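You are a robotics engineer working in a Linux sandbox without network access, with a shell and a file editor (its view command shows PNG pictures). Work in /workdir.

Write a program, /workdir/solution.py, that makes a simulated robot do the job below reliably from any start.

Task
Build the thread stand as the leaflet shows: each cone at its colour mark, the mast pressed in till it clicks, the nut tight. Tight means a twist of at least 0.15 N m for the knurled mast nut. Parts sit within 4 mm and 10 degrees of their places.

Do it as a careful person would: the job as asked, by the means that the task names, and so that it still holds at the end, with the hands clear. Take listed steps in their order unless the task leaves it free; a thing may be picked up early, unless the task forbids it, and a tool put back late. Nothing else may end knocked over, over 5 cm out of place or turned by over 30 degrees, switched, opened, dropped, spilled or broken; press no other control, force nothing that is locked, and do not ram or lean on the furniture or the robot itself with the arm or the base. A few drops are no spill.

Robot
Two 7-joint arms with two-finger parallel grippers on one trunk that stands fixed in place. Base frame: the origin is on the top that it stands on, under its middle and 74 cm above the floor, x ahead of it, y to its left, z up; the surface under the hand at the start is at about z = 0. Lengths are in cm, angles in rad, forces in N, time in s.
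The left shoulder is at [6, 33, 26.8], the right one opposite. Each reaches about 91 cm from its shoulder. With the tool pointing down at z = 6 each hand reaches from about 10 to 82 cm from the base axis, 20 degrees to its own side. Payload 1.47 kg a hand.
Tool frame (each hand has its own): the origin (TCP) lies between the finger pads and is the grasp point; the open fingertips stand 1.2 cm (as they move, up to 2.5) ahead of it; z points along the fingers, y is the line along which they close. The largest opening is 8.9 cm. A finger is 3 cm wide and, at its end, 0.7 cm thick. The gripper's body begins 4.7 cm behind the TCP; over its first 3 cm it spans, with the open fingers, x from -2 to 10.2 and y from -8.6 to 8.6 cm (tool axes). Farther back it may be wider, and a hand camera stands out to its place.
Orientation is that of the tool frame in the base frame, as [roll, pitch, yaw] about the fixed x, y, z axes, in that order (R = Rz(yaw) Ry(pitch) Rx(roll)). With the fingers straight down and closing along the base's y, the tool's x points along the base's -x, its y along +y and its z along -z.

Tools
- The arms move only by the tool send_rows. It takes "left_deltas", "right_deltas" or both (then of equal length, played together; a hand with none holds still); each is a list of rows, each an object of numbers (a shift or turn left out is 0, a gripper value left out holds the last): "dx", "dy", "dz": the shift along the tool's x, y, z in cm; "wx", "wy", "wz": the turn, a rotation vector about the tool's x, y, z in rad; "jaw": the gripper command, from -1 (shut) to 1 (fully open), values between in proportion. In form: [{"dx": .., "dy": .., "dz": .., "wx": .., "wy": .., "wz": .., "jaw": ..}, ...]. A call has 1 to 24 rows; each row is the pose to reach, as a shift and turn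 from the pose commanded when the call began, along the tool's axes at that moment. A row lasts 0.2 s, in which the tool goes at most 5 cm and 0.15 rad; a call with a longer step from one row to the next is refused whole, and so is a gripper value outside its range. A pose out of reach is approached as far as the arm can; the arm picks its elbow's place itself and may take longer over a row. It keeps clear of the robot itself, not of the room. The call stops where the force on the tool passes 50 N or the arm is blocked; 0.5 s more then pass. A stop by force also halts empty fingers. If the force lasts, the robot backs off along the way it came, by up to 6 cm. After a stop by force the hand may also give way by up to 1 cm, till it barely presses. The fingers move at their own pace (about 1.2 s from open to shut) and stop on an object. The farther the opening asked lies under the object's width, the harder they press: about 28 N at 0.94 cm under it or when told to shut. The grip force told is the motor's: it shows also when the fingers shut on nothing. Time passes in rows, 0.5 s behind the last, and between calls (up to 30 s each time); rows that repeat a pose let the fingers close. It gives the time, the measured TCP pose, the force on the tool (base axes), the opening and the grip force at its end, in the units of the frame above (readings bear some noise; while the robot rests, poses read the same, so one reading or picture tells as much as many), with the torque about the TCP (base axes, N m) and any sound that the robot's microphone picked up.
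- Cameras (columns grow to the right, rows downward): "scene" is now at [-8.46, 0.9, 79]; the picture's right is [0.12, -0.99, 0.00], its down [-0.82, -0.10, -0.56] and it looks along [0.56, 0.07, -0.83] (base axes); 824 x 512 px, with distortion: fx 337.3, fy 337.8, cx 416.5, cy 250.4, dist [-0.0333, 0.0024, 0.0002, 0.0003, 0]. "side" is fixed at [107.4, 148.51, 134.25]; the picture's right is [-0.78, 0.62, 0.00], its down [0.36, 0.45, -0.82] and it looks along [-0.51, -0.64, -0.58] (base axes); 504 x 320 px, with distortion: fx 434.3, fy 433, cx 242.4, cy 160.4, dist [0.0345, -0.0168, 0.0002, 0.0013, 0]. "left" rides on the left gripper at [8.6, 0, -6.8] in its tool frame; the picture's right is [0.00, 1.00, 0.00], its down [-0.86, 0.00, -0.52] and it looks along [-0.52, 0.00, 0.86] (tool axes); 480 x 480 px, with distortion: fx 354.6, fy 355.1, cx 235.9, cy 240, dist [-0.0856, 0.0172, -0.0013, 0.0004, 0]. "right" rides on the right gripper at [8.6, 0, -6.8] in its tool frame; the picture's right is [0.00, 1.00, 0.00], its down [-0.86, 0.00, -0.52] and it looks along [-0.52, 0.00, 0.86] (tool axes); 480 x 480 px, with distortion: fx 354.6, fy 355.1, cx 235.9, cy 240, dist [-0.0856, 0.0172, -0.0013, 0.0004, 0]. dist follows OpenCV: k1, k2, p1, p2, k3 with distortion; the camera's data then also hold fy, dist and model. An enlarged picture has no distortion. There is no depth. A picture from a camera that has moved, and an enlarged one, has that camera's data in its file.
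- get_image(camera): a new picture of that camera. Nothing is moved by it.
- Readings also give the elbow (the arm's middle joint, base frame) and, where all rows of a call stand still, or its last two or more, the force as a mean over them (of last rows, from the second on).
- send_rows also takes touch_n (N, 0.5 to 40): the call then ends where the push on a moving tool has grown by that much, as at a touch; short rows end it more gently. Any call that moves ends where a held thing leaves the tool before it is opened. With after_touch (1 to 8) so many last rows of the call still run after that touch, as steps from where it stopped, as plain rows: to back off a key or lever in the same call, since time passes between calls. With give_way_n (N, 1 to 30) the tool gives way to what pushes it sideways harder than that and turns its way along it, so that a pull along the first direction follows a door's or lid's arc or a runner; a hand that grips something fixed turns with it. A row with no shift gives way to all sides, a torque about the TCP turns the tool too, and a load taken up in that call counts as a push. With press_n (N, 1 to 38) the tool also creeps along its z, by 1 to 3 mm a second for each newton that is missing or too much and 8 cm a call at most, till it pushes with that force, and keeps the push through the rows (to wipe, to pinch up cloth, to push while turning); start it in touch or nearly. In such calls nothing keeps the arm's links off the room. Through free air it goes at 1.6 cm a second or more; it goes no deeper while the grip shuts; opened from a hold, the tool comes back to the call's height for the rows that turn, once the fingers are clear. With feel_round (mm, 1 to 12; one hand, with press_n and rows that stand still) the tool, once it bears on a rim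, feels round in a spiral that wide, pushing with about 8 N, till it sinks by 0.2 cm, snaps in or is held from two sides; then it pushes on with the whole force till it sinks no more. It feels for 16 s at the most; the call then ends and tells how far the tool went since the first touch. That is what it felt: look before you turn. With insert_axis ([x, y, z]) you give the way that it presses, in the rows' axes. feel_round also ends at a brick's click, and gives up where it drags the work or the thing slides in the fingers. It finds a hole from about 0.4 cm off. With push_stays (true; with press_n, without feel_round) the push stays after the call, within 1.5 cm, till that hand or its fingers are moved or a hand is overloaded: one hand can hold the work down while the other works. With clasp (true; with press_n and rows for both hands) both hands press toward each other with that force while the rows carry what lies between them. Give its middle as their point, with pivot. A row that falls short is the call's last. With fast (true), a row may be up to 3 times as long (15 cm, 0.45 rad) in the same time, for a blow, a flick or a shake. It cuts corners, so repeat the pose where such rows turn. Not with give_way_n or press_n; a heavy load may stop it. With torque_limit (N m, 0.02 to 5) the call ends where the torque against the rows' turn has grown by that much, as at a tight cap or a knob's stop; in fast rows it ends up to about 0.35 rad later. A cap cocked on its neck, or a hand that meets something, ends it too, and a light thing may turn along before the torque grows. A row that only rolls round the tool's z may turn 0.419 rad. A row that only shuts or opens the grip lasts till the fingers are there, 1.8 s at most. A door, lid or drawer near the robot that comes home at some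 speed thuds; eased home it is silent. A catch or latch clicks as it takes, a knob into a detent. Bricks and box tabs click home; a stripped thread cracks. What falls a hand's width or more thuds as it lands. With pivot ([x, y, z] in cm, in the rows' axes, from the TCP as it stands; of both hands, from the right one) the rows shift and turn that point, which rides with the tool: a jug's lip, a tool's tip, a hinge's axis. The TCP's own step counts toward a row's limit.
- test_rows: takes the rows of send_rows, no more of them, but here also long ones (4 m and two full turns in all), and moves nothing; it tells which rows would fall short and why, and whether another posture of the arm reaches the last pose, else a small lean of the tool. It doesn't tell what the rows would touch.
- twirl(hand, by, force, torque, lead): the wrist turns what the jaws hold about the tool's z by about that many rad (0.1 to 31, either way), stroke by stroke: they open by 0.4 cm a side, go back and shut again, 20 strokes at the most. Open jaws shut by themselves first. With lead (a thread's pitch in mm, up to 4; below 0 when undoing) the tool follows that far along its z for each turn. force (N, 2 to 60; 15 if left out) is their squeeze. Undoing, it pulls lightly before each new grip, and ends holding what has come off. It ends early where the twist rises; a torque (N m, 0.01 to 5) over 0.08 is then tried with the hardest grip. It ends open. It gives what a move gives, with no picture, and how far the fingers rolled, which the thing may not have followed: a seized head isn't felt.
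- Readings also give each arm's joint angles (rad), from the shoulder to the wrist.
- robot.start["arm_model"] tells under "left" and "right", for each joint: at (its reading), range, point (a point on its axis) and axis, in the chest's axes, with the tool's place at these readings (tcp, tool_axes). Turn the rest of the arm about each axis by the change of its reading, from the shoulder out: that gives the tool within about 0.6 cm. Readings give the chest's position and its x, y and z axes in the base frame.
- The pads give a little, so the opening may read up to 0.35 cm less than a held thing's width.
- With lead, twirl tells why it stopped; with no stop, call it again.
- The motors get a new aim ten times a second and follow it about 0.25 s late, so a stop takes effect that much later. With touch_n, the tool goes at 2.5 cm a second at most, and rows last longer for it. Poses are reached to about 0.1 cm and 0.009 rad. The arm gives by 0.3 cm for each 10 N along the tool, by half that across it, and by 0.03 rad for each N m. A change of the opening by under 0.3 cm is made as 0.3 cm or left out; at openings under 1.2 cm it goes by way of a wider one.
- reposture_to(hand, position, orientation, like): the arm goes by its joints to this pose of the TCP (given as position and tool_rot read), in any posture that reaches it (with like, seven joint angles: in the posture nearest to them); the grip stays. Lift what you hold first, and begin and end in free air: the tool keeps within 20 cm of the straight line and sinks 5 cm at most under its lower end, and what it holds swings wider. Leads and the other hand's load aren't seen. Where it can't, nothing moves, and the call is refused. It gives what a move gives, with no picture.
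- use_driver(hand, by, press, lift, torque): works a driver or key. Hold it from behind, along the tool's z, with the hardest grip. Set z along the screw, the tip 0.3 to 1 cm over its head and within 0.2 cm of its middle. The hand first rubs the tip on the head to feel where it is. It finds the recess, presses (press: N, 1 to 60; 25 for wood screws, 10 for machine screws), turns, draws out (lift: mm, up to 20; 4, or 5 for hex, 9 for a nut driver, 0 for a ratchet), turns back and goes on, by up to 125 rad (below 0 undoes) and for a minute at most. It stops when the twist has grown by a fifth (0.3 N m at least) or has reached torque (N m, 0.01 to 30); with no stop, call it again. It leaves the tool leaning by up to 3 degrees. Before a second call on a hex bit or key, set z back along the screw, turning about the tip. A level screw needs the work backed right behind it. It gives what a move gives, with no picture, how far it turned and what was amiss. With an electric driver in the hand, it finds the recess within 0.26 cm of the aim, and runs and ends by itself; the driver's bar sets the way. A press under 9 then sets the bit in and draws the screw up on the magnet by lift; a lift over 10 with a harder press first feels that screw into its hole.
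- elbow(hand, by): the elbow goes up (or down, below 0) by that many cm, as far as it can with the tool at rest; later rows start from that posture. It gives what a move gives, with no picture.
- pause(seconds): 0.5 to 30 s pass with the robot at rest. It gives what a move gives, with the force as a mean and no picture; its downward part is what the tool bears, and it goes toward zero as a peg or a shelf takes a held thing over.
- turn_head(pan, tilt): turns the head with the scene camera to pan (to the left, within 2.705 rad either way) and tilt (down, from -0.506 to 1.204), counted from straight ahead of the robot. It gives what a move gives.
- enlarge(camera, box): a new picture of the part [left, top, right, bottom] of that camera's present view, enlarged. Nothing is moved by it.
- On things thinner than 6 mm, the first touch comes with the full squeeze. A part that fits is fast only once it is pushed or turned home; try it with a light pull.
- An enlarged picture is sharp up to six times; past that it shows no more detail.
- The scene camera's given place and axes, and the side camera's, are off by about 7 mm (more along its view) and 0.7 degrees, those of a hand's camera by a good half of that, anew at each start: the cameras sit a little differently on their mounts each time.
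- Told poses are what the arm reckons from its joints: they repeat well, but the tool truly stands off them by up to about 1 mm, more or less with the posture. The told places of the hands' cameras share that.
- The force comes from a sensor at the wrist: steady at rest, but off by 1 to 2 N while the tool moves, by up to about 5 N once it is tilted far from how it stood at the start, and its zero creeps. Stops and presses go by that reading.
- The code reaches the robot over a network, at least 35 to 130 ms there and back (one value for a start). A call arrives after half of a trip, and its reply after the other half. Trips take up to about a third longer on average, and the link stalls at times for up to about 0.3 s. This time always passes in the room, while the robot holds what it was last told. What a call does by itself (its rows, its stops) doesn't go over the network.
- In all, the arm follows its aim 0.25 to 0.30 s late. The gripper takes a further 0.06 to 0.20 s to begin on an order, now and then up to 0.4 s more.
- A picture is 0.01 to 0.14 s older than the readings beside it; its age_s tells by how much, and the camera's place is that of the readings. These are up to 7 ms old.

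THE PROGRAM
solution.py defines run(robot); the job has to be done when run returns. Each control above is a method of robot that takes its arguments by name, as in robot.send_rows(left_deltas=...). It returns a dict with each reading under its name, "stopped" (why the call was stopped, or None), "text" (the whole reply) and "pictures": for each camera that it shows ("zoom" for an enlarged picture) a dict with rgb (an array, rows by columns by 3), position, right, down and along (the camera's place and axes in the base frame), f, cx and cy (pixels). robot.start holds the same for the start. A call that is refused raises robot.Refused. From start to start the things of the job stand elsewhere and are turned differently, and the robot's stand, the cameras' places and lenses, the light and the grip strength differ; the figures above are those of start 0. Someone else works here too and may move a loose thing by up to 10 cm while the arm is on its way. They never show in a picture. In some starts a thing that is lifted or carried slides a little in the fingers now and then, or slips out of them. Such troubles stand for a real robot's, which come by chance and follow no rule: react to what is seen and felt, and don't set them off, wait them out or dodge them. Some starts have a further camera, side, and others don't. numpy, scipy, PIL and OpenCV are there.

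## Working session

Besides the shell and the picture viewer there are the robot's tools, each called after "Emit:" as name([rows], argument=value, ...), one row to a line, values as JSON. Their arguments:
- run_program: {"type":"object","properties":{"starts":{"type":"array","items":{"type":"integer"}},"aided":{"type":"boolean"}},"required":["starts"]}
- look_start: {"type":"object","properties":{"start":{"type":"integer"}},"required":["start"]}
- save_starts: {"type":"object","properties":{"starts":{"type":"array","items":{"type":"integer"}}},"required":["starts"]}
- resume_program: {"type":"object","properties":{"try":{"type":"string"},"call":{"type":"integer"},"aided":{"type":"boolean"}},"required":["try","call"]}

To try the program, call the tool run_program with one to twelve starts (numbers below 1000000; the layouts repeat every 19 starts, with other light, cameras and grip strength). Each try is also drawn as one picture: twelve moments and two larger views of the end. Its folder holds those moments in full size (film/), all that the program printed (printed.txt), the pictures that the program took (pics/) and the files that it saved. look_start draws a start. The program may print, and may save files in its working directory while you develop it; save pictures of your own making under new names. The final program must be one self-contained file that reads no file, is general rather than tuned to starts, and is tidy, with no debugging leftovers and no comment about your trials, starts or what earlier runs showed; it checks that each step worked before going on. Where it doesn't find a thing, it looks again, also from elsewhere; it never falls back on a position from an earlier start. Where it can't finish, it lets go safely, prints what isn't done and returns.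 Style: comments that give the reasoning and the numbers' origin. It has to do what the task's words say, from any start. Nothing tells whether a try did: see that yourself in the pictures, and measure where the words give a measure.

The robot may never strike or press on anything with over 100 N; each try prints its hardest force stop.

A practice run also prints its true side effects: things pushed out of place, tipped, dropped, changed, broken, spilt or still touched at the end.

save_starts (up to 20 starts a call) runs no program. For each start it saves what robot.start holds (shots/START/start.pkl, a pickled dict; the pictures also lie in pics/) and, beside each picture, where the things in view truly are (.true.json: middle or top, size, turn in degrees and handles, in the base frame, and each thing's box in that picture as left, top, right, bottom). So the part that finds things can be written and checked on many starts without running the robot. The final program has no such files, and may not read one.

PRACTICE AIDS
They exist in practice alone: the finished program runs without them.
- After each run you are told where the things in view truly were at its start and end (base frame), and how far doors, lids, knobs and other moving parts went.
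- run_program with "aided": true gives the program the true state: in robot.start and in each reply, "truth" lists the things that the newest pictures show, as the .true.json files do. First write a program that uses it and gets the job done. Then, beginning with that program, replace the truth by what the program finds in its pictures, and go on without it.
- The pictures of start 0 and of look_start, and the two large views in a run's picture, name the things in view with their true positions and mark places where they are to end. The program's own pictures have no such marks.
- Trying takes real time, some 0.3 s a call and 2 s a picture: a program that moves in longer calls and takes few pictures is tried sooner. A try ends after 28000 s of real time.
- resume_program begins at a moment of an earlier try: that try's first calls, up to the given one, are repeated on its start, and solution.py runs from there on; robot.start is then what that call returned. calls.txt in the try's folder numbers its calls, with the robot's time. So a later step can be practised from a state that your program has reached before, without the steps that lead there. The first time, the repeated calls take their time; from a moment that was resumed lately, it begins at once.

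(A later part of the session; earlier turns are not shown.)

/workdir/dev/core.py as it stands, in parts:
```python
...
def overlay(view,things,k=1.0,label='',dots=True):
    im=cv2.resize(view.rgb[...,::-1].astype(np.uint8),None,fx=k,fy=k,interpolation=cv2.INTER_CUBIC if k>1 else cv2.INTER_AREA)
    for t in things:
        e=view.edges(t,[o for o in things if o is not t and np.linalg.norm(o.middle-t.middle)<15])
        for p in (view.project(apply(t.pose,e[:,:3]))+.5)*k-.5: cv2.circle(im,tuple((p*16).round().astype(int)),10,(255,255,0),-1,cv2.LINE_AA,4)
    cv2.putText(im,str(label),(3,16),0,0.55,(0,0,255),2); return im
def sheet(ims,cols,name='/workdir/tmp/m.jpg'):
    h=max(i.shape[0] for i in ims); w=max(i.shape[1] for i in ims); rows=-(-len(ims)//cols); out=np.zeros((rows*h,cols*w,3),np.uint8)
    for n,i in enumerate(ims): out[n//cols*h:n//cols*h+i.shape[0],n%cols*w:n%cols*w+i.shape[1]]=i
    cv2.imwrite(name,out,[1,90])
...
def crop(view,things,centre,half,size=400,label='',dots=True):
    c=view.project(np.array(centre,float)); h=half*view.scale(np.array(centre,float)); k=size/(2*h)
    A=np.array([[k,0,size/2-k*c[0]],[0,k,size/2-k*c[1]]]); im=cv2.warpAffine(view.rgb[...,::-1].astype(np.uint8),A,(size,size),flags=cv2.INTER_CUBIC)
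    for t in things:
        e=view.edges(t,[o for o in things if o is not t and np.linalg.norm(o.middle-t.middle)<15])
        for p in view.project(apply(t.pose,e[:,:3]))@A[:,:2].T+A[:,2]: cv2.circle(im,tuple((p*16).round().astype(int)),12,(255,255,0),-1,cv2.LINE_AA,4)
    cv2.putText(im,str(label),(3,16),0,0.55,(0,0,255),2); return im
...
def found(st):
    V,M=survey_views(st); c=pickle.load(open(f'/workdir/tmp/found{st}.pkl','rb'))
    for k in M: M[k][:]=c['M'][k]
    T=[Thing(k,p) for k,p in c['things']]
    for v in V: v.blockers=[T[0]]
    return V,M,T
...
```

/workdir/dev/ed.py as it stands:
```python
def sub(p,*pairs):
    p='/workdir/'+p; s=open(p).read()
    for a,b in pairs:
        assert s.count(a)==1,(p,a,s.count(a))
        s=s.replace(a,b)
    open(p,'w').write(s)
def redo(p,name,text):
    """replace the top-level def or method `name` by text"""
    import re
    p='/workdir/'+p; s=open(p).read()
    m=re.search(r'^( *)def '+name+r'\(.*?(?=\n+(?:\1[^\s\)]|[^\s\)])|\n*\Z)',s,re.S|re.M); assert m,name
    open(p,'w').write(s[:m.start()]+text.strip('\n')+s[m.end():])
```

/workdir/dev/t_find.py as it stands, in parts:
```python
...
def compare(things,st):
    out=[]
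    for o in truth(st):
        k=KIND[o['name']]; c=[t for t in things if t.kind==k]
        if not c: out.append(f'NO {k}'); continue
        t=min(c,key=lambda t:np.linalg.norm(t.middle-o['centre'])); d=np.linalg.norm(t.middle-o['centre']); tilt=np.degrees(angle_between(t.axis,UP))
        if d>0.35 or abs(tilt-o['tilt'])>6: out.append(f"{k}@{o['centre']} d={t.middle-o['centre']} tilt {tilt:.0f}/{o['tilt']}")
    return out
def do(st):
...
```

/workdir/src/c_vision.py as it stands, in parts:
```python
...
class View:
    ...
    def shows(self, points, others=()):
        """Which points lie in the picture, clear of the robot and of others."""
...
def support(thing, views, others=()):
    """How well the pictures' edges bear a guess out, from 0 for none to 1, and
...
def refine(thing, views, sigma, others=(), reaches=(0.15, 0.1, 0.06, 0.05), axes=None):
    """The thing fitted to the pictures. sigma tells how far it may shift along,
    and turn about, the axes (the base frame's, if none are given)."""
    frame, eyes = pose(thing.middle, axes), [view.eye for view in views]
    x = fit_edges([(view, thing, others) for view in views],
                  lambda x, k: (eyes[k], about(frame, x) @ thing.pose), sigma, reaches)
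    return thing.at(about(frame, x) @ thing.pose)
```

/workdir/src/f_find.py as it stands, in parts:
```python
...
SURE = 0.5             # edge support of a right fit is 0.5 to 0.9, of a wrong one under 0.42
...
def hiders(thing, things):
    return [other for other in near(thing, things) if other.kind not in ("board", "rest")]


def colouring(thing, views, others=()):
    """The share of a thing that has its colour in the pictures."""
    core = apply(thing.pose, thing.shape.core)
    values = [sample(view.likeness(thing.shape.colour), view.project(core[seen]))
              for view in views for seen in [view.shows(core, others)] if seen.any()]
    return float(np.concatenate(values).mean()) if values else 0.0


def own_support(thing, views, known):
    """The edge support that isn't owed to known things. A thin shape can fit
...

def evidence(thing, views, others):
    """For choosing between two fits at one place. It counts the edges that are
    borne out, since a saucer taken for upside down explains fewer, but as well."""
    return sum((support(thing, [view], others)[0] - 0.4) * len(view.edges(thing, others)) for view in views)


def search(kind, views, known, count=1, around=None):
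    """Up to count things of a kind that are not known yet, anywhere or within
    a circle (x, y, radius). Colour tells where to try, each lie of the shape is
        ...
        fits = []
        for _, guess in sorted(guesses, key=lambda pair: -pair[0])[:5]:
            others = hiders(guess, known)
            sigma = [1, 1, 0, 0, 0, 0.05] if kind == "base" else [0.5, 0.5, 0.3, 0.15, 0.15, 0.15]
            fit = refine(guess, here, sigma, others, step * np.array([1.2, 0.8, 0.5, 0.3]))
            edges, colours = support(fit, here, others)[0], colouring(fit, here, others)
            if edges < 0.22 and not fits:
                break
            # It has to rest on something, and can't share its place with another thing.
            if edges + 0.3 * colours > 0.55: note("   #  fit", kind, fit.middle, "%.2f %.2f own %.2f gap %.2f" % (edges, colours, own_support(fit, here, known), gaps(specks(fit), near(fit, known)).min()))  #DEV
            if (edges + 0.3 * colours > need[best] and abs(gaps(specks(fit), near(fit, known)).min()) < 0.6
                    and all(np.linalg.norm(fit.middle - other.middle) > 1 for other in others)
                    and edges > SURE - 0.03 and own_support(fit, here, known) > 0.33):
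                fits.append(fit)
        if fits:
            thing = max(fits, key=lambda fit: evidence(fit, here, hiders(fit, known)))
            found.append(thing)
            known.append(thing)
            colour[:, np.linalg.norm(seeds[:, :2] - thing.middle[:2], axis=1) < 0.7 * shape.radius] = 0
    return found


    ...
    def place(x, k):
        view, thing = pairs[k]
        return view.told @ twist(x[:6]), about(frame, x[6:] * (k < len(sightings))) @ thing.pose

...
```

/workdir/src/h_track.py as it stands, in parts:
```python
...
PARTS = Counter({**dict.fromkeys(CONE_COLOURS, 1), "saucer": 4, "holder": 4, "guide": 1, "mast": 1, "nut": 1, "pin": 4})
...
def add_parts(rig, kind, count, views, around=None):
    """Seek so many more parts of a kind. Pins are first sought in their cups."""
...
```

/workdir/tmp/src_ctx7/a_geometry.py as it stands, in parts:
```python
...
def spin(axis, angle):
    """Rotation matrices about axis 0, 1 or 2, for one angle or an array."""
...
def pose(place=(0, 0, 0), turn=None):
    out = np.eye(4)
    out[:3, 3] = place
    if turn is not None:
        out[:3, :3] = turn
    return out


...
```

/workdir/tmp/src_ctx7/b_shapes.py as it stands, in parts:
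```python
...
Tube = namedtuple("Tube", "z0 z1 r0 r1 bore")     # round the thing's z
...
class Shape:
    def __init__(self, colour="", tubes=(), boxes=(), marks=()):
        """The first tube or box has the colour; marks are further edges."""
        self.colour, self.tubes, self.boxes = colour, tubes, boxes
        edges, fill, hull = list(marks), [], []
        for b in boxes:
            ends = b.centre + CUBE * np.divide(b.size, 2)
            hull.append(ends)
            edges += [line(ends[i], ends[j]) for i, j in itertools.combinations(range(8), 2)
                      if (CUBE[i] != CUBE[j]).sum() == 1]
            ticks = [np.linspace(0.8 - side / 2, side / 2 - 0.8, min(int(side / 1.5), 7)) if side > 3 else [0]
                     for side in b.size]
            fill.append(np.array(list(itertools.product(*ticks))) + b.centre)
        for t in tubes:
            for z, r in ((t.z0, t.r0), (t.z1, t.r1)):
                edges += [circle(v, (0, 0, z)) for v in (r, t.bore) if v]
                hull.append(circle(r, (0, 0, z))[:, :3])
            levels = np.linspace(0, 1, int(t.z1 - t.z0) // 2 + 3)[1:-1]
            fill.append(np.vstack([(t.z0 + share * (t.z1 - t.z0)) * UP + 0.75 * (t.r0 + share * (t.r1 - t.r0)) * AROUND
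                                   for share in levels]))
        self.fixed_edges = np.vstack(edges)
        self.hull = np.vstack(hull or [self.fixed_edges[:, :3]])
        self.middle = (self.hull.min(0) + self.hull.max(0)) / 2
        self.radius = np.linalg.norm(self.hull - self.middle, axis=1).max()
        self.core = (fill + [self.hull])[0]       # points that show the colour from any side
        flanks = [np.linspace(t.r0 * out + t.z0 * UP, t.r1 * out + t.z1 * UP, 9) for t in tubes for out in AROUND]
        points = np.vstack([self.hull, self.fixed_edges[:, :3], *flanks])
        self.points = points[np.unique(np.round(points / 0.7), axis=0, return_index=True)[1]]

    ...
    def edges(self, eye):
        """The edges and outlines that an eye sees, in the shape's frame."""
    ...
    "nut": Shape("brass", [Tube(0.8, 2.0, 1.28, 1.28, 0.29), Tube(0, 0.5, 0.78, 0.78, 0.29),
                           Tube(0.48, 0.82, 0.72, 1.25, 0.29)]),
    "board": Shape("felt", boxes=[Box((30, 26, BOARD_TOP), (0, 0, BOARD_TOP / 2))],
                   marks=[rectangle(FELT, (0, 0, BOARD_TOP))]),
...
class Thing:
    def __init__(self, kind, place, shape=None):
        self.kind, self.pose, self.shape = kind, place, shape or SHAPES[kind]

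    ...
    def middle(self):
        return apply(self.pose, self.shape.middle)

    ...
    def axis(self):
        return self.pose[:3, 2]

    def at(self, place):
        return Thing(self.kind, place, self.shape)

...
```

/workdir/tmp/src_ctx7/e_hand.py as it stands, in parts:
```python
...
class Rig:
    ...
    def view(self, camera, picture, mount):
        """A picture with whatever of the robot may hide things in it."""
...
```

```bash
cd /workdir && cat dev/t_find.py; cat dev/core.py | head -80; cat dev/lg.sh; cat dev/x_dev.py
```

```text
exec(open('/workdir/dev/core.py').read())
def compare(things,st):
    out=[]
    for o in truth(st):
        k=KIND[o['name']]; c=[t for t in things if t.kind==k]
        if not c: out.append(f'NO {k}'); continue
        t=min(c,key=lambda t:np.linalg.norm(t.middle-o['centre'])); d=np.linalg.norm(t.middle-o['centre']); tilt=np.degrees(angle_between(t.axis,UP))
        if d>0.35 or abs(tilt-o['tilt'])>6: out.append(f"{k}@{o['centre']} d={t.middle-o['centre']} tilt {tilt:.0f}/{o['tilt']}")
    return out
def do(st):
    V,M=survey(st); t0=time.time(); tm=[]
    leaf=find_leaflet(V[0])
    for v in V: v.blockers=[leaf]
    S=[v for v in V if v.tag=='scene']
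    base=search('base',S,[])[0]
    bb=[]; seeming=base.pose; base=base.at(shifted(base.pose,-base.pose[2,3]*UP))
    for cam in ('left','right'):
        sg=[sight(base,v) for v in V if v.camera==cam and v.tag=='cal']
        if None in sg: print(st,cam,'unsighted',sg.count(None))
        bb.append(base.at(calibrate([x for x in sg if x],[.4,.4,.4,.008,.008,.008],[1.5,1.5,0,.002,.002,.05])@base.pose))
    base=bb[0].at(between(bb[0].pose,bb[1].pose,.5)); B=[v for v in V if v.tag=='board']
    nb=[find_board(B[:3],1),find_board(B[3:],-1)]
    SS=[.7,.7,1,.012,.012,.012]
    calibrate([(v,base,seeming) for v in S if support(base,[v])[1]>.3],SS)
    pairs=[(base,base.pose)]+[(b,find_board(S,side).pose) for b,side in zip(nb,(1,-1))]
    calibrate([(v,t,p) for v in S for t,p in pairs if support(t,[v])[1]>.3],SS)
    tm.append(time.time()-t0); print('   d',(bb[0].middle-bb[1].middle).round(2),end=' ')
    W=S+B; known=[leaf,base]+nb
    for bd in nb: known+=furnishings(bd,W)
    for c in [t for t in known if t.kind=='cup']: known.append(refine(Thing('pin',c.pose),W,[.1,.1,0,.02,.02,0],[c]))
    for k,n in (('red',1),('yellow',1),('teal',1),('pink',1),('saucer',4),('holder',4),('guide',1),('mast',1),('nut',1)):
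        f=search(k,W,known,n); known+=f; tm.append(time.time()-t0)
        if len(f)<n: print(st,'MISSING',k,n-len(f))
    sup={}
    for t in known[1:]: sup.setdefault(t.kind,[]).append(support(t,W,hiders(t,known))[0])
    nut=[t for t in known if t.kind=='nut']
    print(st,compare(known,st),'t%.0f'%tm[-1],' '.join('%s%.0f'%(k[:3],100*min(x)) for k,x in sup.items()),'nut',[(n.middle.round(1),n.axis[2].round(2)) for n in nut],flush=True)
    if len(sys.argv)<3: print(np.diff(tm,prepend=0))
    pickle.dump(dict(M=M,things=[(t.kind,t.pose) for t in known]),open(f'/workdir/tmp/found{st}.pkl','wb'))
    return W,known
if __name__=='__main__':
    for st in map(int,sys.argv[1:]): W,known=do(st)
    if len(sys.argv)<3: sheet([overlay(v,known[1:],0.95) for v in (W[0],W[2],W[3],W[5])],2)
import glob,pickle,time,json,sys,os
for _f in sorted(glob.glob('/workdir/src/*.py')): exec(compile(open(_f).read(),_f,'exec'))
np.set_printoptions(precision=2,suppress=True,linewidth=170)
def overlay(view,things,k=1.0,label='',dots=True):
    im=cv2.resize(view.rgb[...,::-1].astype(np.uint8),None,fx=k,fy=k,interpolation=cv2.INTER_CUBIC if k>1 else cv2.INTER_AREA)
    for t in things:
        e=view.edges(t,[o for o in things if o is not t and np.linalg.norm(o.middle-t.middle)<15])
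        for p in (view.project(apply(t.pose,e[:,:3]))+.5)*k-.5: cv2.circle(im,tuple((p*16).round().astype(int)),10,(255,255,0),-1,cv2.LINE_AA,4)
    cv2.putText(im,str(label),(3,16),0,0.55,(0,0,255),2); return im
def sheet(ims,cols,name='/workdir/tmp/m.jpg'):
    h=max(i.shape[0] for i in ims); w=max(i.shape[1] for i in ims); rows=-(-len(ims)//cols); out=np.zeros((rows*h,cols*w,3),np.uint8)
    for n,i in enumerate(ims): out[n//cols*h:n//cols*h+i.shape[0],n%cols*w:n%cols*w+i.shape[1]]=i
    cv2.imwrite(name,out,[1,90])
def start(st): return pickle.load(open(f'/workdir/shots/{st}/start.pkl','rb'))
def truth(st): return json.load(open(f'/workdir/shots/{st%19}/pics/000_scene.true.json'))['things']
class FakeRobot:
    """kinematic stand-in for planning tests"""
    class Refused(Exception): pass
    def __init__(s,st): s.start=start(st); s.state=dict(s.start); s.n=0
    def reposture_to(s,hand,position,orientation,like):
        s.n+=1; s.state=dict(s.state); s.state.update({hand+'_position':position,hand+'_tool_rot':orientation,hand+'_joint angles':like,'stopped':None}); return s.state
    def pause(s,seconds): return s.state
def find_leaflet_dev(view):
    c=[slide(Thing('leaflet', pose((27,0,.3), spin(2,yaw)@spin(2,np.pi/2)@spin(0,-0.53))),view,9) for yaw in np.arange(-.24,.241,.02)]
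    t=max(c,key=lambda t:support(t,[view])[0]); return refine(t,[view],[1,1,0,0,0,.03],reaches=(.6,.4,.3))
def rundir(run,st): return f'/workdir/runs/{run:03d}_start{st}'
def load_views(run,st):
    log=pickle.load(open(rundir(run,st)+'/views.pkl','rb')); mounts={c:np.zeros(6) for c in ('scene','left','right')}; out=[]
    for e in log:
        p=dict(e['picture']); p['rgb']=cv2.imdecode(p['rgb'],1)
        v=View(p,mounts[e['camera']],[],e['balls']); v.camera,v.tag,v.last=e['camera'],e['tag'],e['last']; out.append(v)
    return out,mounts
def tool_of(v,name=None):
    n=name or v.camera; return pose(v.last[n+'_position'],Rotation.from_euler('xyz',v.last[n+'_tool_rot']).as_matrix())
def survey_run(st): return 7 if st in (0,9) else 8 if st<=10 else 9
NOM=pose((8.65,0,-6.73),spin(1,-np.arcsin(.5164))@spin(2,np.pi/2))
def survey_views(st):
    V,M=load_views(survey_run(st),st)
    for v in V:
        if v.camera!='scene': v.told[:3,3]=tool_of(v)[:3,3]+v.told[:3,:3]@NOM[:3,:3].T@NOM[:3,3]
    return V,M
def crop(view,things,centre,half,size=400,label='',dots=True):
    c=view.project(np.array(centre,float)); h=half*view.scale(np.array(centre,float)); k=size/(2*h)
    A=np.array([[k,0,size/2-k*c[0]],[0,k,size/2-k*c[1]]]); im=cv2.warpAffine(view.rgb[...,::-1].astype(np.uint8),A,(size,size),flags=cv2.INTER_CUBIC)
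    for t in things:
        e=view.edges(t,[o for o in things if o is not t and np.linalg.norm(o.middle-t.middle)<15])
        for p in view.project(apply(t.pose,e[:,:3]))@A[:,:2].T+A[:,2]: cv2.circle(im,tuple((p*16).round().astype(int)),12,(255,255,0),-1,cv2.LINE_AA,4)
    cv2.putText(im,str(label),(3,16),0,0.55,(0,0,255),2); return im
KIND={'thread stand base':'base','spool pin':'pin','white cone saucer':'saucer','black cone holder':'holder','red thread cone':'red','yellow thread cone':'yellow','teal thread cone':'teal'}
def calibrated(st):
    V,M=survey_views(st); c=pickle.load(open('/workdir/dev/cal.pkl','rb'))[st]
    for k in M: M[k][:]=c['M'][k]
    return V,[Thing(k,p) for k,p in c['things']]
def found(st):
    V,M=survey_views(st); c=pickle.load(open(f'/workdir/tmp/found{st}.pkl','rb'))
    for k in M: M[k][:]=c['M'][k]
    T=[Thing(k,p) for k,p in c['things']]
    for v in V: v.blockers=[T[0]]
    return V,M,T
def tape(run):
    f=open(glob.glob(f'/workdir/runs/{int(run):03d}_*/tape.pkl')[0] if not isinstance(run,str) else run,'rb')
    while True:
        try: yield pickle.load(f)
        except EOFError: return
def note(*a,draw=None): pass
#!/bin/bash
# usage: lg.sh RUN  -> condensed log
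f=$(ls /workdir/runs/$(printf %03d $1)_*/log.txt)
for x in $f; do echo "##### $x"; grep -v "aim reset\|confirm" $x | awk '/^   #/{ if ($0 ~ /leant|blocked|out of reach|heard/) print substr($0,1,260); next} {print substr($0,1,200)}'; done
import pickle, time, base64, os
np.set_printoptions(precision=2,suppress=True,linewidth=250,legacy='1.25')
LOGF=open('log.txt','w',buffering=1); CALLS=[0]; NOTES=[0]; DRAW=True
def crop(view,things,others=(),size=480,label=''):
    k=size/view.rgb.shape[0]; A=np.array([[k,0,.5*k-.5],[0,k,.5*k-.5]]); w=int(view.rgb.shape[1]*k)
    if len(things)<6: A[0,2]-=(w-size)/2; w=size
    im=cv2.warpAffine(view.rgb[...,::-1].astype(np.uint8),A,(w,size),flags=cv2.INTER_CUBIC)
    for t in things:
        if not view.inside(view.project(apply(t.pose,t.shape.hull))).any(): continue
        e=view.edges(t,[o for o in hiders(t,list(things)+list(others)) if np.linalg.norm(o.middle-t.middle)<o.shape.radius+t.shape.radius+3])
        for p in view.project(apply(t.pose,e[:,:3]))@A[:,:2].T+A[:,2]: cv2.circle(im,tuple((p*16).round().astype(int)),12 if len(things)<6 else 8,(255,255,0),-1,cv2.LINE_AA,4)
    cv2.putText(im,str(label),(3,16),0,0.55,(0,0,255),2); return im
def note(*a,draw=None):
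    if draw:
        NOTES[0]+=1; a+=(f'[n{NOTES[0]}]',)
        for i,v in enumerate(draw[0] if DRAW else ()): cv2.imwrite(f'n{NOTES[0]:03d}_{i}.jpg',crop(v,draw[1],draw[2],label=f'{NOTES[0]} {a[0]}'),[1,88])
    print(*a,file=LOGF)
def packed(r):
    r=dict(r); r['pictures']={c:dict(p,rgb=cv2.imencode('.png',np.asarray(p['rgb'],np.uint8))[1].tobytes()) for c,p in (r.get('pictures') or {}).items()}; return r
class Taped:
    def __init__(s,robot):
        s.robot=robot; s.start=robot.start; s.Refused=robot.Refused; s.f=open('tape.pkl','wb'); s.put('start',{},packed(robot.start))
    def put(s,*e): pickle.dump(e,s.f); s.f.flush()
    def __getattr__(s,name):
        def call(**k):
            s.n=s.__dict__.get('n',0)+1
            if s.n>2500 or time.process_time()>2500 or time.time()-T0>6000: note('CALL CAP'); os._exit(3)
            try: r=getattr(s.robot,name)(**k)
            except s.Refused as e: s.put(name,k,str(e)); note('   REFUSED',name,e); raise
            s.put(name,k,packed(r)); CALLS[0]+=1
            if name not in ('pause','enlarge','get_image','reposture_to') or r.get('stopped') or r.get('heard'):
                h=k.get('hand') or ('left' if 'left_deltas' in k else 'right'); rows=k.get(h+'_deltas',[{}]); A=np.array
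                extra=[l for l in r['text'].split('\n') if not l.startswith(('left_','right_','time_s','chest','head pan','stopped','right joints allow','left joints allow'))]
                note('   #%d %.1fs'%(CALLS[0],r['time_s']),h[0],name[:5],len(rows),A(list(rows[-1].values())[:3]),{a:b for a,b in k.items() if not a.endswith('deltas') and a not in('hand','like','position','orientation','insert_axis')} or '','p',A(r[h+'_position']),'F',A(r[h+'_wrist_force']),'w',r[h+'_gripper_width'],r[h+'_grip_force'],(r.get('stopped') or '').replace('the force on the tool changed by as much as was asked; the commanded pose now lies on the row\'s line, as far along as the tool got','TOUCH'),*extra)
            return r
        return call
T0=time.time()
def plain(x): return x.tolist() if isinstance(x,np.ndarray) else x
def state_of(job):
    rig=job.rig; st=rig.robot.start
    return dict(start={'arm_model':st['arm_model'],'chest position':plain(st['chest position']),'pictures':{c:{k:(list(v.shape) if k=='rgb' else plain(v)) for k,v in p.items()} for c,p in st['pictures'].items()}},
        hands=[dict(mount=h.mount.tolist(),camera=h.camera.tolist(),limits=h.model.limits.tolist(),held=h.held and (h.held.kind,h.held.pose.tolist()),aim=h.aim.tolist(),plain=dict(held_width=float(h.held_width),free_height=float(h.free_height))) for h in rig.hands],scene=rig.scene_mount.tolist(),
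        things=[(t.kind,t.pose.tolist()) for t in rig.things],stand=[rig.things.index(t) for t in job.stand],calls=CALLS[0],time=rig.last['time_s'],
        steps=[tuple(s) for s in job.steps],job={k:v for k,v in vars(job).items() if type(v) in (int,bool,float)},rig=dict(sounds=rig.sounds,at_rest=rig.at_rest),traces=[plain(t) for t in rig.traces])
def checkpoint(job,name):
    job.rig.robot.put('state',name,state_of(job)); note('== checkpoint',name,'call',CALLS[0],'t',job.rig.last['time_s'],'cpu %.0f'%time.process_time(),'real %.0f'%(time.time()-T0))
def restored(robot,S):
    st=dict(robot.start); st.update(S['start']); st['pictures']={c:dict(p,rgb=np.zeros(p['rgb'],np.uint8)) for c,p in S['start']['pictures'].items()}; robot.start=st
    job=Job(robot); rig=job.rig; job.steps=[Step(*s) for s in S.get("steps",job.steps)]; rig.scene_mount[:]=S['scene']; CALLS[0]=S['calls']; rig.at_rest=False
    for h,s in zip(rig.hands,S['hands']):
        h.mount[:]=s['mount']; h.camera=np.array(s['camera']); h.model.limits=np.array(s['limits']); h.held=s['held'] and Thing(s['held'][0],np.array(s['held'][1]))
        vars(h).update(s.get('plain',{})); h.aim=np.array(s.get('aim',h.aim))
    rig.things=[Thing(k,twist(untwist(np.array(p)))) for k,p in S['things']]; job.stand=[rig.things[i] for i in S['stand']]
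    vars(job).update(S.get('job',{})); vars(rig).update(S.get('rig',{})); rig.traces=[np.array(t) for t in S.get('traces',[])]
    return job
def begin(robot):
    robot=Taped(robot)
    return restored(robot,STATE) if STATE else Job(robot)
def ending(job):
    r=job.rig.robot.get_image(camera='scene')
    if job.stand: note('END base',job.stand[0].middle,'sounds',job.rig.sounds)
def run(robot):
    job=begin(robot); job.build(); job.finish(); checkpoint(job,'end')
```

```bash
cd /workdir && export OMP_NUM_THREADS=1 && cat > dev/t_find2.py <<'E'
# search on the recorded surveys with the stored calibration; lists the weakest support for each kind
exec(open('/workdir/dev/t_find.py').read().split('def do(')[0])
class R: pass
for st in map(int,sys.argv[1:]):
    V,M,T=found(st); W=[v for v in V if v.tag in('scene','board')]; rig=R(); rig.things=[t for t in T if t.kind not in PARTS]; t0=time.time()
    for k,n in PARTS.items(): add_parts(rig,k,n,W)
    known=rig.things; sup={}
    for t in known[1:]:
        if t.kind in PARTS: sup.setdefault(t.kind,[]).append(support(t,W,hiders(t,known))[0])
    print(st,'missing',dict(PARTS-Counter(t.kind for t in known)),compare(known,st),'t%.0f'%(time.time()-t0),' '.join('%s%.0f'%(k[:3],100*min(x)) for k,x in sup.items()),flush=True)
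E
(python3 dev/t_find2.py 0 1 2 3 4 5 6 7 8 9 > tmp/f1.txt 2>&1 &) ; python3 dev/t_find2.py 10 11 12 13 14 15 16 17 18 > tmp/f2.txt 2>&1; sleep 25; cat tmp/f1.txt tmp/f2.txt
```

```text
0 missing {} [] t34 red82 yel76 tea80 pin74 sau83 hol76 gui72 mas69 nut61 pin47
1 missing {} [] t45 red79 yel79 tea82 pin74 sau86 hol76 gui75 mas66 nut75 pin45
2 missing {} [] t42 red82 yel73 tea82 pin70 sau82 hol73 gui79 mas68 nut75 pin42
3 missing {} [] t46 red80 yel78 tea81 pin72 sau85 hol89 gui79 mas66 nut72 pin40
4 missing {} [] t53 red80 yel78 tea79 pin71 sau80 hol78 gui80 mas69 nut80 pin53
5 missing {} [] t52 red80 yel69 tea82 pin75 sau86 hol79 gui74 mas67 nut79 pin44
6 missing {} [] t44 red81 yel77 tea84 pin78 sau78 hol78 gui83 mas73 nut49 pin49
7 missing {} [] t48 red77 yel72 tea78 pin70 sau77 hol74 gui73 mas62 nut81 pin49
8 missing {} [] t48 red79 yel75 tea76 pin71 sau76 hol73 gui77 mas67 nut81 pin49
10 missing {} [] t34 red81 yel78 tea84 pin74 sau76 hol91 gui80 mas67 nut54 pin49
11 missing {} [] t41 red81 yel76 tea83 pin74 sau80 hol73 gui71 mas63 nut77 pin48
12 missing {} [] t38 red79 yel79 tea78 pin75 sau83 hol75 gui78 mas66 nut71 pin50
13 missing {} [] t46 red81 yel78 tea81 pin74 sau87 hol83 gui79 mas70 nut48 pin51
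14 missing {} [] t47 red79 yel78 tea79 pin72 sau79 hol87 gui80 mas68 nut80 pin53
15 missing {} [] t44 red81 yel68 tea80 pin75 sau84 hol90 gui79 mas69 nut79 pin49
16 missing {} [] t47 red77 yel76 tea79 pin74 sau81 hol78 gui76 mas66 nut76 pin49
17 missing {'nut': 1} ['saucer@[54.5, -49.5, 1.8] d=[0.38 0.06 0.06] tilt 7/7'] t61 red59 yel59 tea72 pin57 sau81 hol73 gui70 mas63 pin39
18 missing {} [] t43 red82 yel76 tea85 pin77 sau82 hol79 gui81 mas68 nut71 pin49
```

```bash
cd /workdir && export OMP_NUM_THREADS=1 && cat > /tmp/e.py <<'E'
exec(open('/workdir/dev/ed.py').read())
sub('src/f_find.py',('''                    and edges > SURE - 0.03 and own_support(fit, here, known) > 0.33):
''','''                    and own_support(fit, here, known) > 0.33 and (kind != "pin" or edges > SURE - 0.03)):
'''),
('''            # It has to rest on something, and can't share its place with another thing.
''','''            # It has to rest on something, and can't share its place with another
            # thing. Any white edge has a pin's colour, so that needs edges of its own.
'''))
E
python3 /tmp/e.py; cat > dev/t_nut.py <<'E'
exec(open('/workdir/dev/t_find.py').read().split('def do(')[0])
def note(*a,draw=None): print(*a)
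ims=[]
for st in map(int,sys.argv[1:]):
    V,M,T=found(st); W=[v for v in V if v.tag in('scene','board')]; known=[t for t in T if t.kind!='nut']; old=[t for t in T if t.kind=='nut']
    print(st,'old',[t.middle for t in old]); f=search('nut',W,known,1); print([(t.middle,t.axis) for t in f])
    t=(f or old)[0]
    vs=[v for v in W if v.shows(t.middle[None]).all()]
    print([(v.camera,round(support(t,[v])[0],2)) for v in vs])
    row=[crop(v,[t],t.middle,2.6,300,f'{st} {v.camera}') for v in vs[:5]]; ims+=row+[row[0]*0]*(5-len(row))
sheet(ims,5)
E
python3 dev/t_nut.py 6 10 13 17
```

```text
6 old [array([43.98, 11.39,  1.3 ])]
   #  fit nut [43.97 11.34  1.28] 0.49 0.98 own 0.47 gap 0.00
   #  fit nut [44.02 10.59  1.19] 0.44 0.97 own 0.42 gap -0.09
   #  fit nut [44.   11.41  1.12] 0.34 0.88 own 0.29 gap 0.07
   #  fit nut [44.15 10.88  1.08] 0.39 0.92 own 0.37 gap -0.08
[(array([43.97, 11.34,  1.28]), array([ 0.11, -0.99, -0.  ]))]
[('scene', 0.51), ('left', 0.42), ('left', 0.56), ('left', 0.58), ('right', 0.3)]
10 old [array([41.66, 31.34,  1.24])]
   #  fit nut [41.64 30.58  1.28] 0.46 0.93 own 0.46 gap 0.00
   #  fit nut [41.63 31.18  0.87] 0.55 0.85 own 0.55 gap -0.16
   #  fit nut [41.66 31.36  1.26] 0.54 0.92 own 0.54 gap -0.02
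   #  fit nut [41.8  31.04  1.23] 0.41 0.91 own 0.41 gap -0.00
   #  fit nut [41.88 31.19  1.02] 0.34 0.89 own 0.34 gap -0.18
[(array([41.66, 31.36,  1.26]), array([-0.02, -1.  , -0.01]))]
[('scene', 0.51), ('scene', 0.5), ('left', 0.47), ('left', 0.58), ('left', 0.67)]
13 old [array([53.07, 11.73,  1.27])]
   #  fit nut [53.3  10.95  1.32] 0.46 0.97 own 0.46 gap 0.01
   #  fit nut [53.16 11.54  0.92] 0.41 0.91 own 0.40 gap -0.10
   #  fit nut [53.07 11.74  1.3 ] 0.48 0.96 own 0.47 gap 0.02
   #  fit nut [53.37 11.61  1.2 ] 0.37 0.89 own 0.37 gap -0.08
   #  fit nut [53.32 11.68  1.08] 0.35 0.94 own 0.35 gap -0.13
[(array([53.07, 11.74,  1.3 ]), array([ 0.28, -0.96,  0.03]))]
[('scene', 0.29), ('scene', 0.34), ('left', 0.39), ('left', 0.61), ('left', 0.6), ('right', 0.6)]
17 old [array([47.19, -6.44,  3.28])]
   #  fit nut [45.62  9.31  1.35] 0.41 0.86 own 0.40 gap 0.02
   #  fit nut [45.78  9.19  1.  ] 0.33 0.79 own 0.31 gap -0.02
   #  fit nut [45.63  8.53  1.28] 0.33 0.87 own 0.33 gap 0.01
   #  fit nut [45.63  8.53  1.28] 0.33 0.87 own 0.33 gap 0.01
   #  fit nut [47.29 -6.51  3.37] 0.45 1.00 own 0.25 gap -0.45
   #  fit nut [47.45 -6.77  3.36] 0.41 1.00 own 0.22 gap -0.60
[]
[('scene', 0.47)]
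```

View /workdir/tmp/m.jpg

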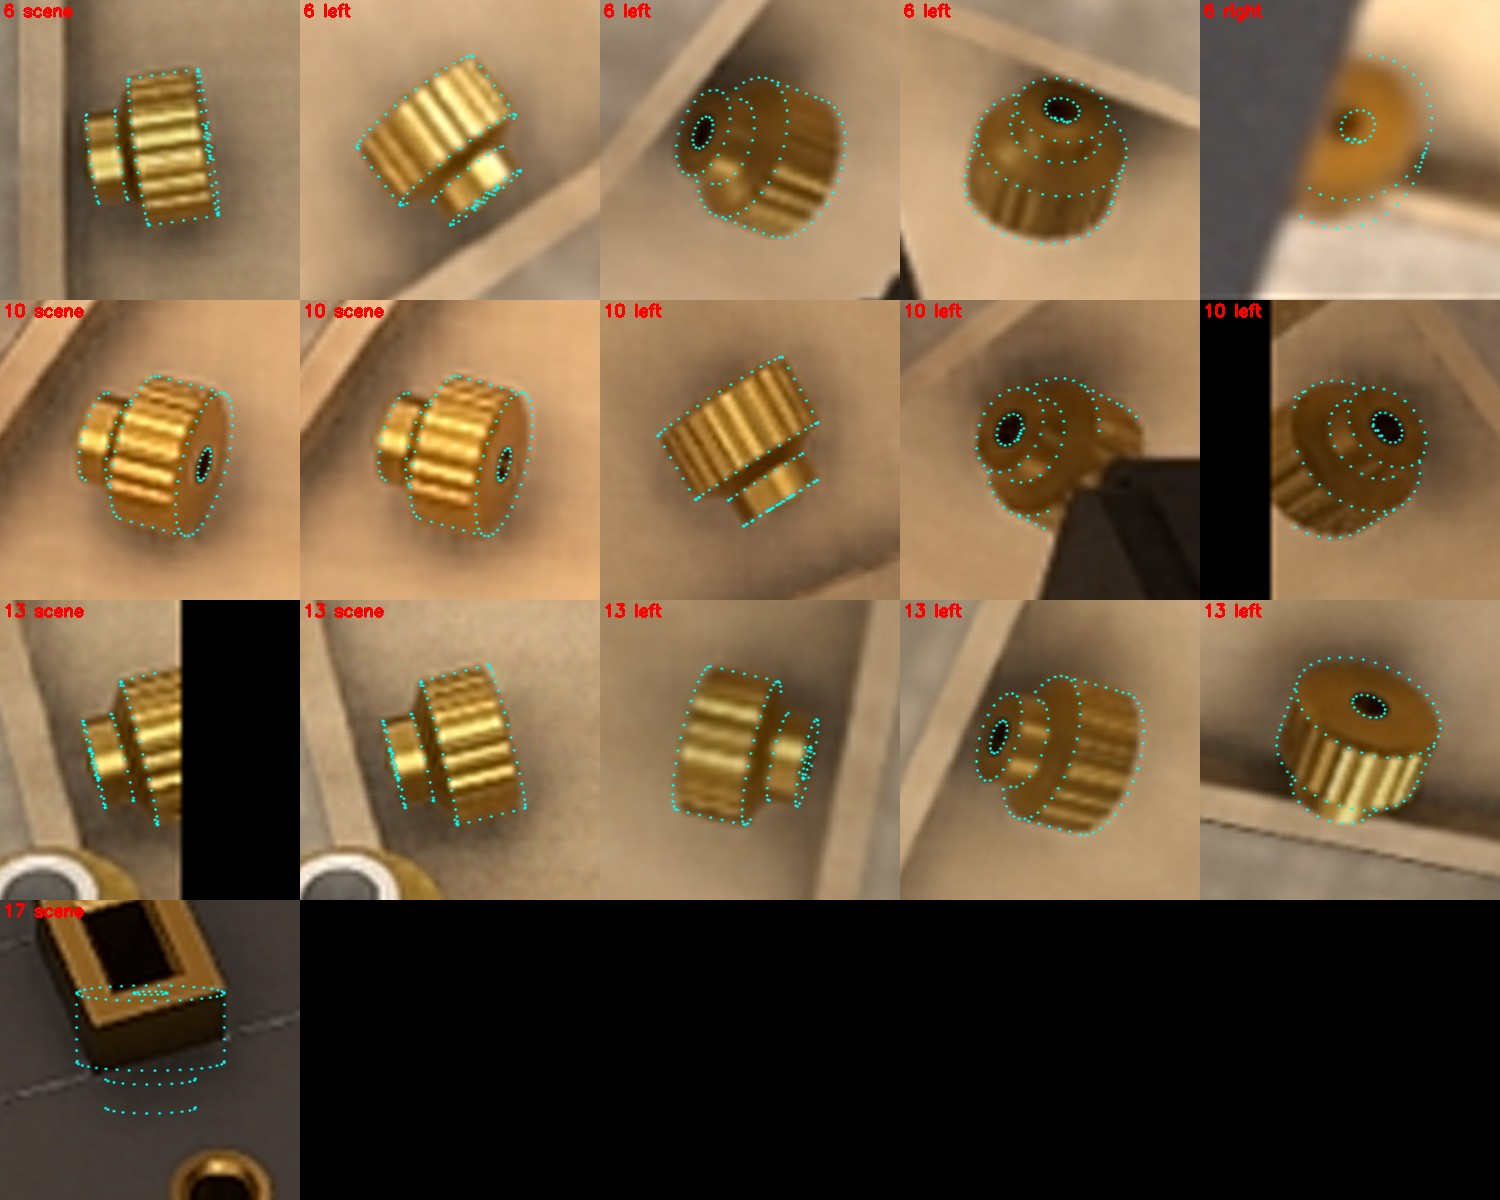

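```bash
cd /workdir && export OMP_NUM_THREADS=1 && ls -la tmp/found1[678].pkl && grep -h "gauge nut\|spot nut\|height nut" runs/0{19,21,22}*/log.txt | cut -c1-260; cat > /tmp/t.py <<'E'
exec(open('/workdir/dev/core.py').read())
V,M,T=found(17)
print({k:v*np.repeat([10,1000],3) for k,v in M.items()})
for v in V: print(v.camera,v.tag,[(t.kind[:3],round(support(t,[v],hiders(t,T))[0],2)) for t in T if t.kind in('base','red','teal','pink','guide','board') and support(t,[v])[1]>.4])
W=[v for v in V if v.tag in('scene','board')]
sheet([overlay(v,T[1:],1 if v.camera!='scene' else 480/v.rgb.shape[0]) for v in W[:6]],2)
E
python3 /tmp/t.py
```

```text
-rw-r--r-- 1 agent agent 5238 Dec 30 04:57 tmp/found16.pkl
-rw-r--r-- 1 agent agent 5238 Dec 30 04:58 tmp/found17.pkl
-rw-r--r-- 1 agent agent 5238 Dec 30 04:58 tmp/found18.pkl
spot nut [51.16 15.47  1.  ] [ 0.03 -0.01 -0.  ] sup 0.70 1.00 [n73]
spot nut [46.64 12.53  1.29] [0.14 0.03 0.01] sup 0.58 1.00 [n74]
gauge nut load [-0.16 -0.19  0.06 -0.05  0.11  0.08] base [0.17 0.06 1.07] 0.06 play [-0.09 -0.04] scene [ 0.54  0.26 -1.47] sup [0.74 0.76 0.   0.   0.57 0.24 0.68 0.78 0.95 0.29 0.59 0.28] [n75]
height nut [-0.01  0.02 -0.07] sup 0.73 1.00 [n76]
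spot nut [44.92 -1.84 19.89] [ 0.01  0.01 -0.01] sup 0.70 1.00 [n77]
height nut [-0.    0.01 -0.06] sup 0.66 1.00 [n78]
spot nut [42.88 -1.83  1.  ] [-0.03  0.   -0.  ] sup 0.69 1.00 [n74]
spot nut [38.99 -0.92  1.28] [-0.01  0.08  0.  ] sup 0.57 0.43 [n75]
gauge nut load [ 1.   -0.34 -0.58  0.19 -2.38  0.04] base [-0.04  0.06 -0.38] -0.03 play [-0.19 -0.18] scene [ 0.02 -0.28  0.23] sup [0.62 0.94 0.98 0.06 0.78 0.04 0.73 0.49 0.93 0.36 0.76 0.51] [n76]
height nut [-0.01 -0.01  0.18] sup 0.67 0.82 [n77]
spot nut [ 51.99 -16.8   19.89] [-0.04 -0.05 -0.01] sup 0.65 1.00 [n78]
height nut [-0.   -0.06  0.02] sup 0.64 1.00 [n79]
spot nut [40.42 28.11  2.2 ] [0.05 0.01 0.  ] sup 0.65 1.00 [n65]
gauge nut load [ 0.23  0.18  0.94 -0.59  0.36  0.  ] base [-0.14 -0.07 -0.43] -0.07 play [0.09 0.  ] scene [ 1.36  0.13 -0.8 ] sup [0.62 0.8  0.94 0.25 0.67 0.17 0.56 0.7  0.93 0.33 0.6  0.23] [n66]
height nut [-0.    0.04 -0.07] sup 0.70 1.00 [n67]
spot nut [46.35 -6.13 19.89] [ 0.04  0.   -0.01] sup 0.72 1.00 [n68]
height nut [-0.01  0.02 -0.05] sup 0.64 1.00 [n69]
{'scene': array([ 9.82, -3.8 , -8.51, -9.21, -9.83, -0.46]), 'left': array([ -2.15,   6.69,   1.21,   0.2 ,   0.23, -11.05]), 'right': array([-2.  , -3.25, -0.73,  0.86, -1.43,  2.25])}
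scene start [('bas', 0.81), ('boa', 0.65), ('boa', 0.72), ('red', 0.79), ('tea', 0.73), ('pin', 0.65), ('gui', 0.55)]
scene scene [('boa', 0.58), ('red', 0.83), ('tea', 0.74), ('pin', 0.71), ('gui', 0.83)]
scene scene [('bas', 0.92), ('boa', 0.69), ('boa', 0.79), ('red', 0.83), ('pin', 0.72), ('gui', 0.83)]
scene scene [('boa', 0.76)]
left board [('boa', 0.74), ('red', 0.64), ('tea', 0.8), ('pin', 0.54), ('gui', 0.62)]
left board [('boa', 0.75), ('red', 0.41), ('tea', 0.87), ('pin', 0.58), ('gui', 0.6)]
left board [('boa', 0.53), ('red', 0.09), ('tea', 0.46), ('pin', 0.28), ('gui', 0.61)]
left cal [('bas', 0.88)]
left cal [('bas', 0.81)]
left cal [('bas', 0.92)]
left cal [('bas', 0.86)]
left cal [('bas', 0.8)]
right board [('boa', 0.77)]
right board [('boa', 0.73)]
right board [('bas', 0.7), ('boa', 0.65)]
right cal [('bas', 0.88)]
right cal [('bas', 0.89)]
right cal [('bas', 0.88)]
right cal [('bas', 0.88)]
right cal [('bas', 0.87)]
```

```bash
cd /workdir && export OMP_NUM_THREADS=1 && cat > dev/t_nut2.py <<'E'
exec(open('/workdir/dev/t_find.py').read().split('def do(')[0])
for st in (6,10,13,0,12,18):
    V,M,T=found(st); W=[v for v in V if v.tag in('scene','board')]; t=[t for t in T if t.kind=='nut'][0]; others=hiders(t,T)
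    rev=t.at(t.pose@pose((0,0,2.8))@pose(turn=spin(0,np.pi)))
    if abs(t.axis[2])>.9: rev=t.at(t.pose@pose((0,0,2.0))@pose(turn=spin(0,np.pi)))
    for x in (t,rev):
        x=refine(x,W,[.5,.5,.3,.15,.15,.15],others,.35*np.array([1.2,.8,.5,.3]))
        print(st,x.middle,x.axis,'sup %.2f col %.2f ev %.0f'%(support(x,W,others)[0],colouring(x,W,others),evidence(x,W,others)),[round(support(x,[v],others)[0],2) for v in W if support(x,[v],others)[1]>.3])
E
python3 dev/t_nut2.py
```

```text
6 [43.97 11.34  1.29] [ 0.11 -0.99  0.  ] sup 0.49 col 0.98 ev 45 [0.51, 0.42, 0.55, 0.58, 0.3]
6 [44.04 10.58  1.2 ] [-0.11  0.99  0.03] sup 0.44 col 0.97 ev 21 [0.45, 0.5, 0.38, 0.59, 0.3]
10 [41.66 31.35  1.26] [-0.02 -1.   -0.01] sup 0.54 col 0.92 ev 70 [0.51, 0.5, 0.47, 0.58, 0.67]
10 [41.65 30.57  1.26] [ 0.02  1.   -0.  ] sup 0.48 col 0.92 ev 36 [0.38, 0.39, 0.59, 0.53, 0.58]
13 [53.07 11.74  1.3 ] [ 0.28 -0.96  0.03] sup 0.48 col 0.97 ev 43 [0.29, 0.34, 0.39, 0.61, 0.6, 0.6]
13 [53.29 10.95  1.31] [-0.26  0.96 -0.05] sup 0.46 col 0.97 ev 36 [0.44, 0.44, 0.46, 0.47, 0.41, 0.52]
0 [45.57 33.99  2.23] [-0.01 -0.    1.  ] sup 0.70 col 1.00 ev 138 [0.83, 0.82, 0.81, 0.49, 0.59]
0 [45.61 33.99  2.19] [ 0.07  0.01 -1.  ] sup 0.58 col 0.98 ev 121 [0.56, 0.57, 0.59, 0.6, 0.58]
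12 [51.2  15.65  1.03] [ 0.03  0.01 -1.  ] sup 0.69 col 0.94 ev 160 [0.69, 0.7, 0.63, 0.76]
12 [51.09 15.64  0.99] [ 0.1  -0.02  0.99] sup 0.53 col 0.96 ev 50 [0.51, 0.53, 0.61, 0.48]
18 [42.94 -1.74  0.97] [-0.01 -0.01 -1.  ] sup 0.71 col 0.94 ev 156 [0.69, 0.73, 0.69, 0.75]
18 [42.93 -1.69  0.81] [ 0.06 -0.06  1.  ] sup 0.54 col 0.99 ev 54 [0.62, 0.61, 0.52, 0.42]
```

```bash
cd /workdir && export OMP_NUM_THREADS=1 && cat > /tmp/e.py <<'E'
exec(open('/workdir/dev/ed.py').read())
sub('src/b_shapes.py',('''    def __init__(self, colour="", tubes=(), boxes=(), marks=()):
        """The first tube or box has the colour; marks are further edges."""
''','''    def __init__(self, colour="", tubes=(), boxes=(), marks=(), coloured=1):
        """The first so many boxes or tubes have the colour; marks are further edges."""
'''),
('''        self.core = (fill + [self.hull])[0]       # points that show the colour from any side
''','''        self.core = np.vstack(fill[:coloured] or [self.hull])       # points that show the colour from any side
'''),
('''                           Tube(0.48, 0.82, 0.72, 1.25, 0.29)]),
''','''                           Tube(0.48, 0.82, 0.72, 1.25, 0.29)], coloured=2),
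'''))
redo('src/f_find.py','evidence','''
def evidence(thing, views, others):
    """For choosing between two fits at one place. It counts the edges that are
    borne out, since a saucer taken for upside down explains fewer, but as well.
    The colour tells best to which side a lying nut has its collar."""
    return sum((support(thing, [view], others)[0] + 0.3 * colouring(thing, [view], others) - 0.75)
               * len(view.edges(thing, others)) for view in views)
''')
E
python3 /tmp/e.py; python3 dev/t_nut2.py; python3 dev/t_nut.py 6 10 13 17 0 12 18
```

```text
6 [43.97 11.34  1.29] [ 0.11 -0.99  0.  ] sup 0.49 col 0.91 ev 4 [0.51, 0.42, 0.55, 0.58, 0.3]
6 [44.04 10.58  1.2 ] [-0.11  0.99  0.03] sup 0.44 col 0.72 ev -45 [0.45, 0.5, 0.38, 0.59, 0.3]
10 [41.66 31.35  1.26] [-0.02 -1.   -0.01] sup 0.54 col 0.89 ev 29 [0.51, 0.5, 0.47, 0.58, 0.67]
10 [41.65 30.57  1.26] [ 0.02  1.   -0.  ] sup 0.48 col 0.58 ev -42 [0.38, 0.39, 0.59, 0.53, 0.58]
13 [53.07 11.74  1.3 ] [ 0.28 -0.96  0.03] sup 0.48 col 0.97 ev 9 [0.29, 0.34, 0.39, 0.61, 0.6, 0.6]
13 [53.29 10.95  1.31] [-0.26  0.96 -0.05] sup 0.46 col 0.66 ev -50 [0.44, 0.44, 0.46, 0.47, 0.41, 0.52]
0 [45.57 33.99  2.23] [-0.01 -0.    1.  ] sup 0.70 col 0.98 ev 112 [0.83, 0.82, 0.81, 0.49, 0.59]
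0 [45.61 33.99  2.19] [ 0.07  0.01 -1.  ] sup 0.58 col 0.99 ev 86 [0.56, 0.57, 0.59, 0.6, 0.58]
12 [51.2  15.65  1.03] [ 0.03  0.01 -1.  ] sup 0.69 col 0.96 ev 122 [0.69, 0.7, 0.63, 0.76]
12 [51.09 15.64  0.99] [ 0.1  -0.02  0.99] sup 0.53 col 0.91 ev 17 [0.51, 0.53, 0.61, 0.48]
18 [42.94 -1.74  0.97] [-0.01 -0.01 -1.  ] sup 0.71 col 0.96 ev 126 [0.69, 0.73, 0.69, 0.75]
18 [42.93 -1.69  0.81] [ 0.06 -0.06  1.  ] sup 0.54 col 0.97 ev 31 [0.62, 0.61, 0.52, 0.42]
6 old [array([43.98, 11.39,  1.3 ])]
   #  fit nut [44.   11.41  1.12] 0.34 0.88 own 0.29 gap 0.07
   #  fit nut [43.97 11.34  1.28] 0.49 0.91 own 0.47 gap 0.00
   #  fit nut [43.76 10.9   1.1 ] 0.35 0.87 own 0.33 gap -0.09
   #  fit nut [44.15 10.88  1.08] 0.39 0.86 own 0.37 gap -0.08
[(array([43.97, 11.34,  1.28]), array([ 0.11, -0.99, -0.  ]))]
[('scene', 0.51), ('left', 0.42), ('left', 0.56), ('left', 0.58), ('right', 0.3)]
10 old [array([41.66, 31.34,  1.24])]
   #  fit nut [41.63 31.18  0.87] 0.55 0.85 own 0.55 gap -0.16
   #  fit nut [41.8  31.04  1.23] 0.41 0.88 own 0.41 gap -0.00
   #  fit nut [41.74 31.28  1.21] 0.40 0.96 own 0.40 gap 0.16
   #  fit nut [41.85 31.18  1.28] 0.39 0.89 own 0.39 gap 0.00
   #  fit nut [41.66 31.36  1.26] 0.54 0.89 own 0.54 gap -0.02
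[(array([41.66, 31.36,  1.26]), array([-0.02, -1.  , -0.01]))]
[('scene', 0.51), ('scene', 0.5), ('left', 0.47), ('left', 0.58), ('left', 0.67)]
13 old [array([53.07, 11.73,  1.27])]
   #  fit nut [53.07 11.74  1.3 ] 0.48 0.97 own 0.47 gap 0.02
   #  fit nut [53.16 11.54  0.92] 0.41 0.91 own 0.40 gap -0.10
   #  fit nut [53.32 11.68  1.08] 0.35 0.92 own 0.35 gap -0.13
   #  fit nut [53.37 11.61  1.2 ] 0.37 0.92 own 0.37 gap -0.08
   #  fit nut [53.37 11.59  1.03] 0.33 0.91 own 0.33 gap -0.20
[(array([53.07, 11.74,  1.3 ]), array([ 0.28, -0.96,  0.03]))]
[('scene', 0.29), ('scene', 0.34), ('left', 0.39), ('left', 0.61), ('left', 0.6), ('right', 0.6)]
17 old [array([47.19, -6.44,  3.28])]
   #  fit nut [45.62  9.31  1.35] 0.41 0.85 own 0.40 gap 0.02
   #  fit nut [45.78  9.19  1.  ] 0.33 0.75 own 0.31 gap -0.02
   #  fit nut [47.29 -6.51  3.37] 0.45 0.43 own 0.25 gap -0.45
   #  fit nut [45.61  9.31  1.33] 0.42 0.86 own 0.41 gap 0.00
[]
[('scene', 0.47)]
0 old [array([45.56, 33.99,  2.28])]
   #  fit nut [45.57 33.99  2.23] 0.70 0.98 own 0.70 gap 0.02
   #  fit nut [45.64 34.03  2.33] 0.61 0.99 own 0.60 gap 0.01
   #  fit nut [45.72 33.78  2.29] 0.50 0.95 own 0.49 gap -0.11
   #  fit nut [45.62 34.09  2.36] 0.44 0.99 own 0.44 gap -0.08
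   #  fit nut [45.45 34.04  2.47] 0.48 1.00 own 0.46 gap 0.05
[(array([45.57, 33.99,  2.23]), array([-0.01, -0.  ,  1.  ]))]
[('scene', 0.83), ('scene', 0.82), ('left', 0.81), ('left', 0.49), ('left', 0.59)]
12 old [array([51.21, 15.64,  1.02])]
   #  fit nut [51.2  15.65  1.02] 0.69 0.96 own 0.69 gap -0.02
   #  fit nut [51.04 15.83  0.81] 0.45 0.87 own 0.45 gap -0.42
   #  fit nut [51.36 15.5   0.88] 0.55 0.80 own 0.55 gap -0.40
   #  fit nut [50.95 15.63  0.73] 0.61 0.81 own 0.61 gap -0.42
   #  fit nut [51.12 15.63  1.06] 0.38 0.98 own 0.38 gap -0.32
[(array([51.2 , 15.65,  1.02]), array([ 0.03,  0.01, -1.  ]))]
[('scene', 0.69), ('scene', 0.7), ('left', 0.63), ('left', 0.76)]
18 old [array([42.94, -1.73,  0.97])]
   #  fit nut [42.94 -1.74  0.97] 0.71 0.96 own 0.71 gap -0.04
   #  fit nut [42.89 -1.6   0.67] 0.57 0.96 own 0.57 gap -0.44
   #  fit nut [42.75 -1.74  0.69] 0.52 0.92 own 0.51 gap -0.54
   #  fit nut [43.2  -1.71  0.9 ] 0.50 0.94 own 0.50 gap -0.32
   #  fit nut [43.18 -1.62  1.07] 0.38 0.98 own 0.37 gap -0.10
[(array([42.94, -1.74,  0.97]), array([-0.01, -0.01, -1.  ]))]
[('scene', 0.69), ('left', 0.72), ('left', 0.69), ('left', 0.75)]
```

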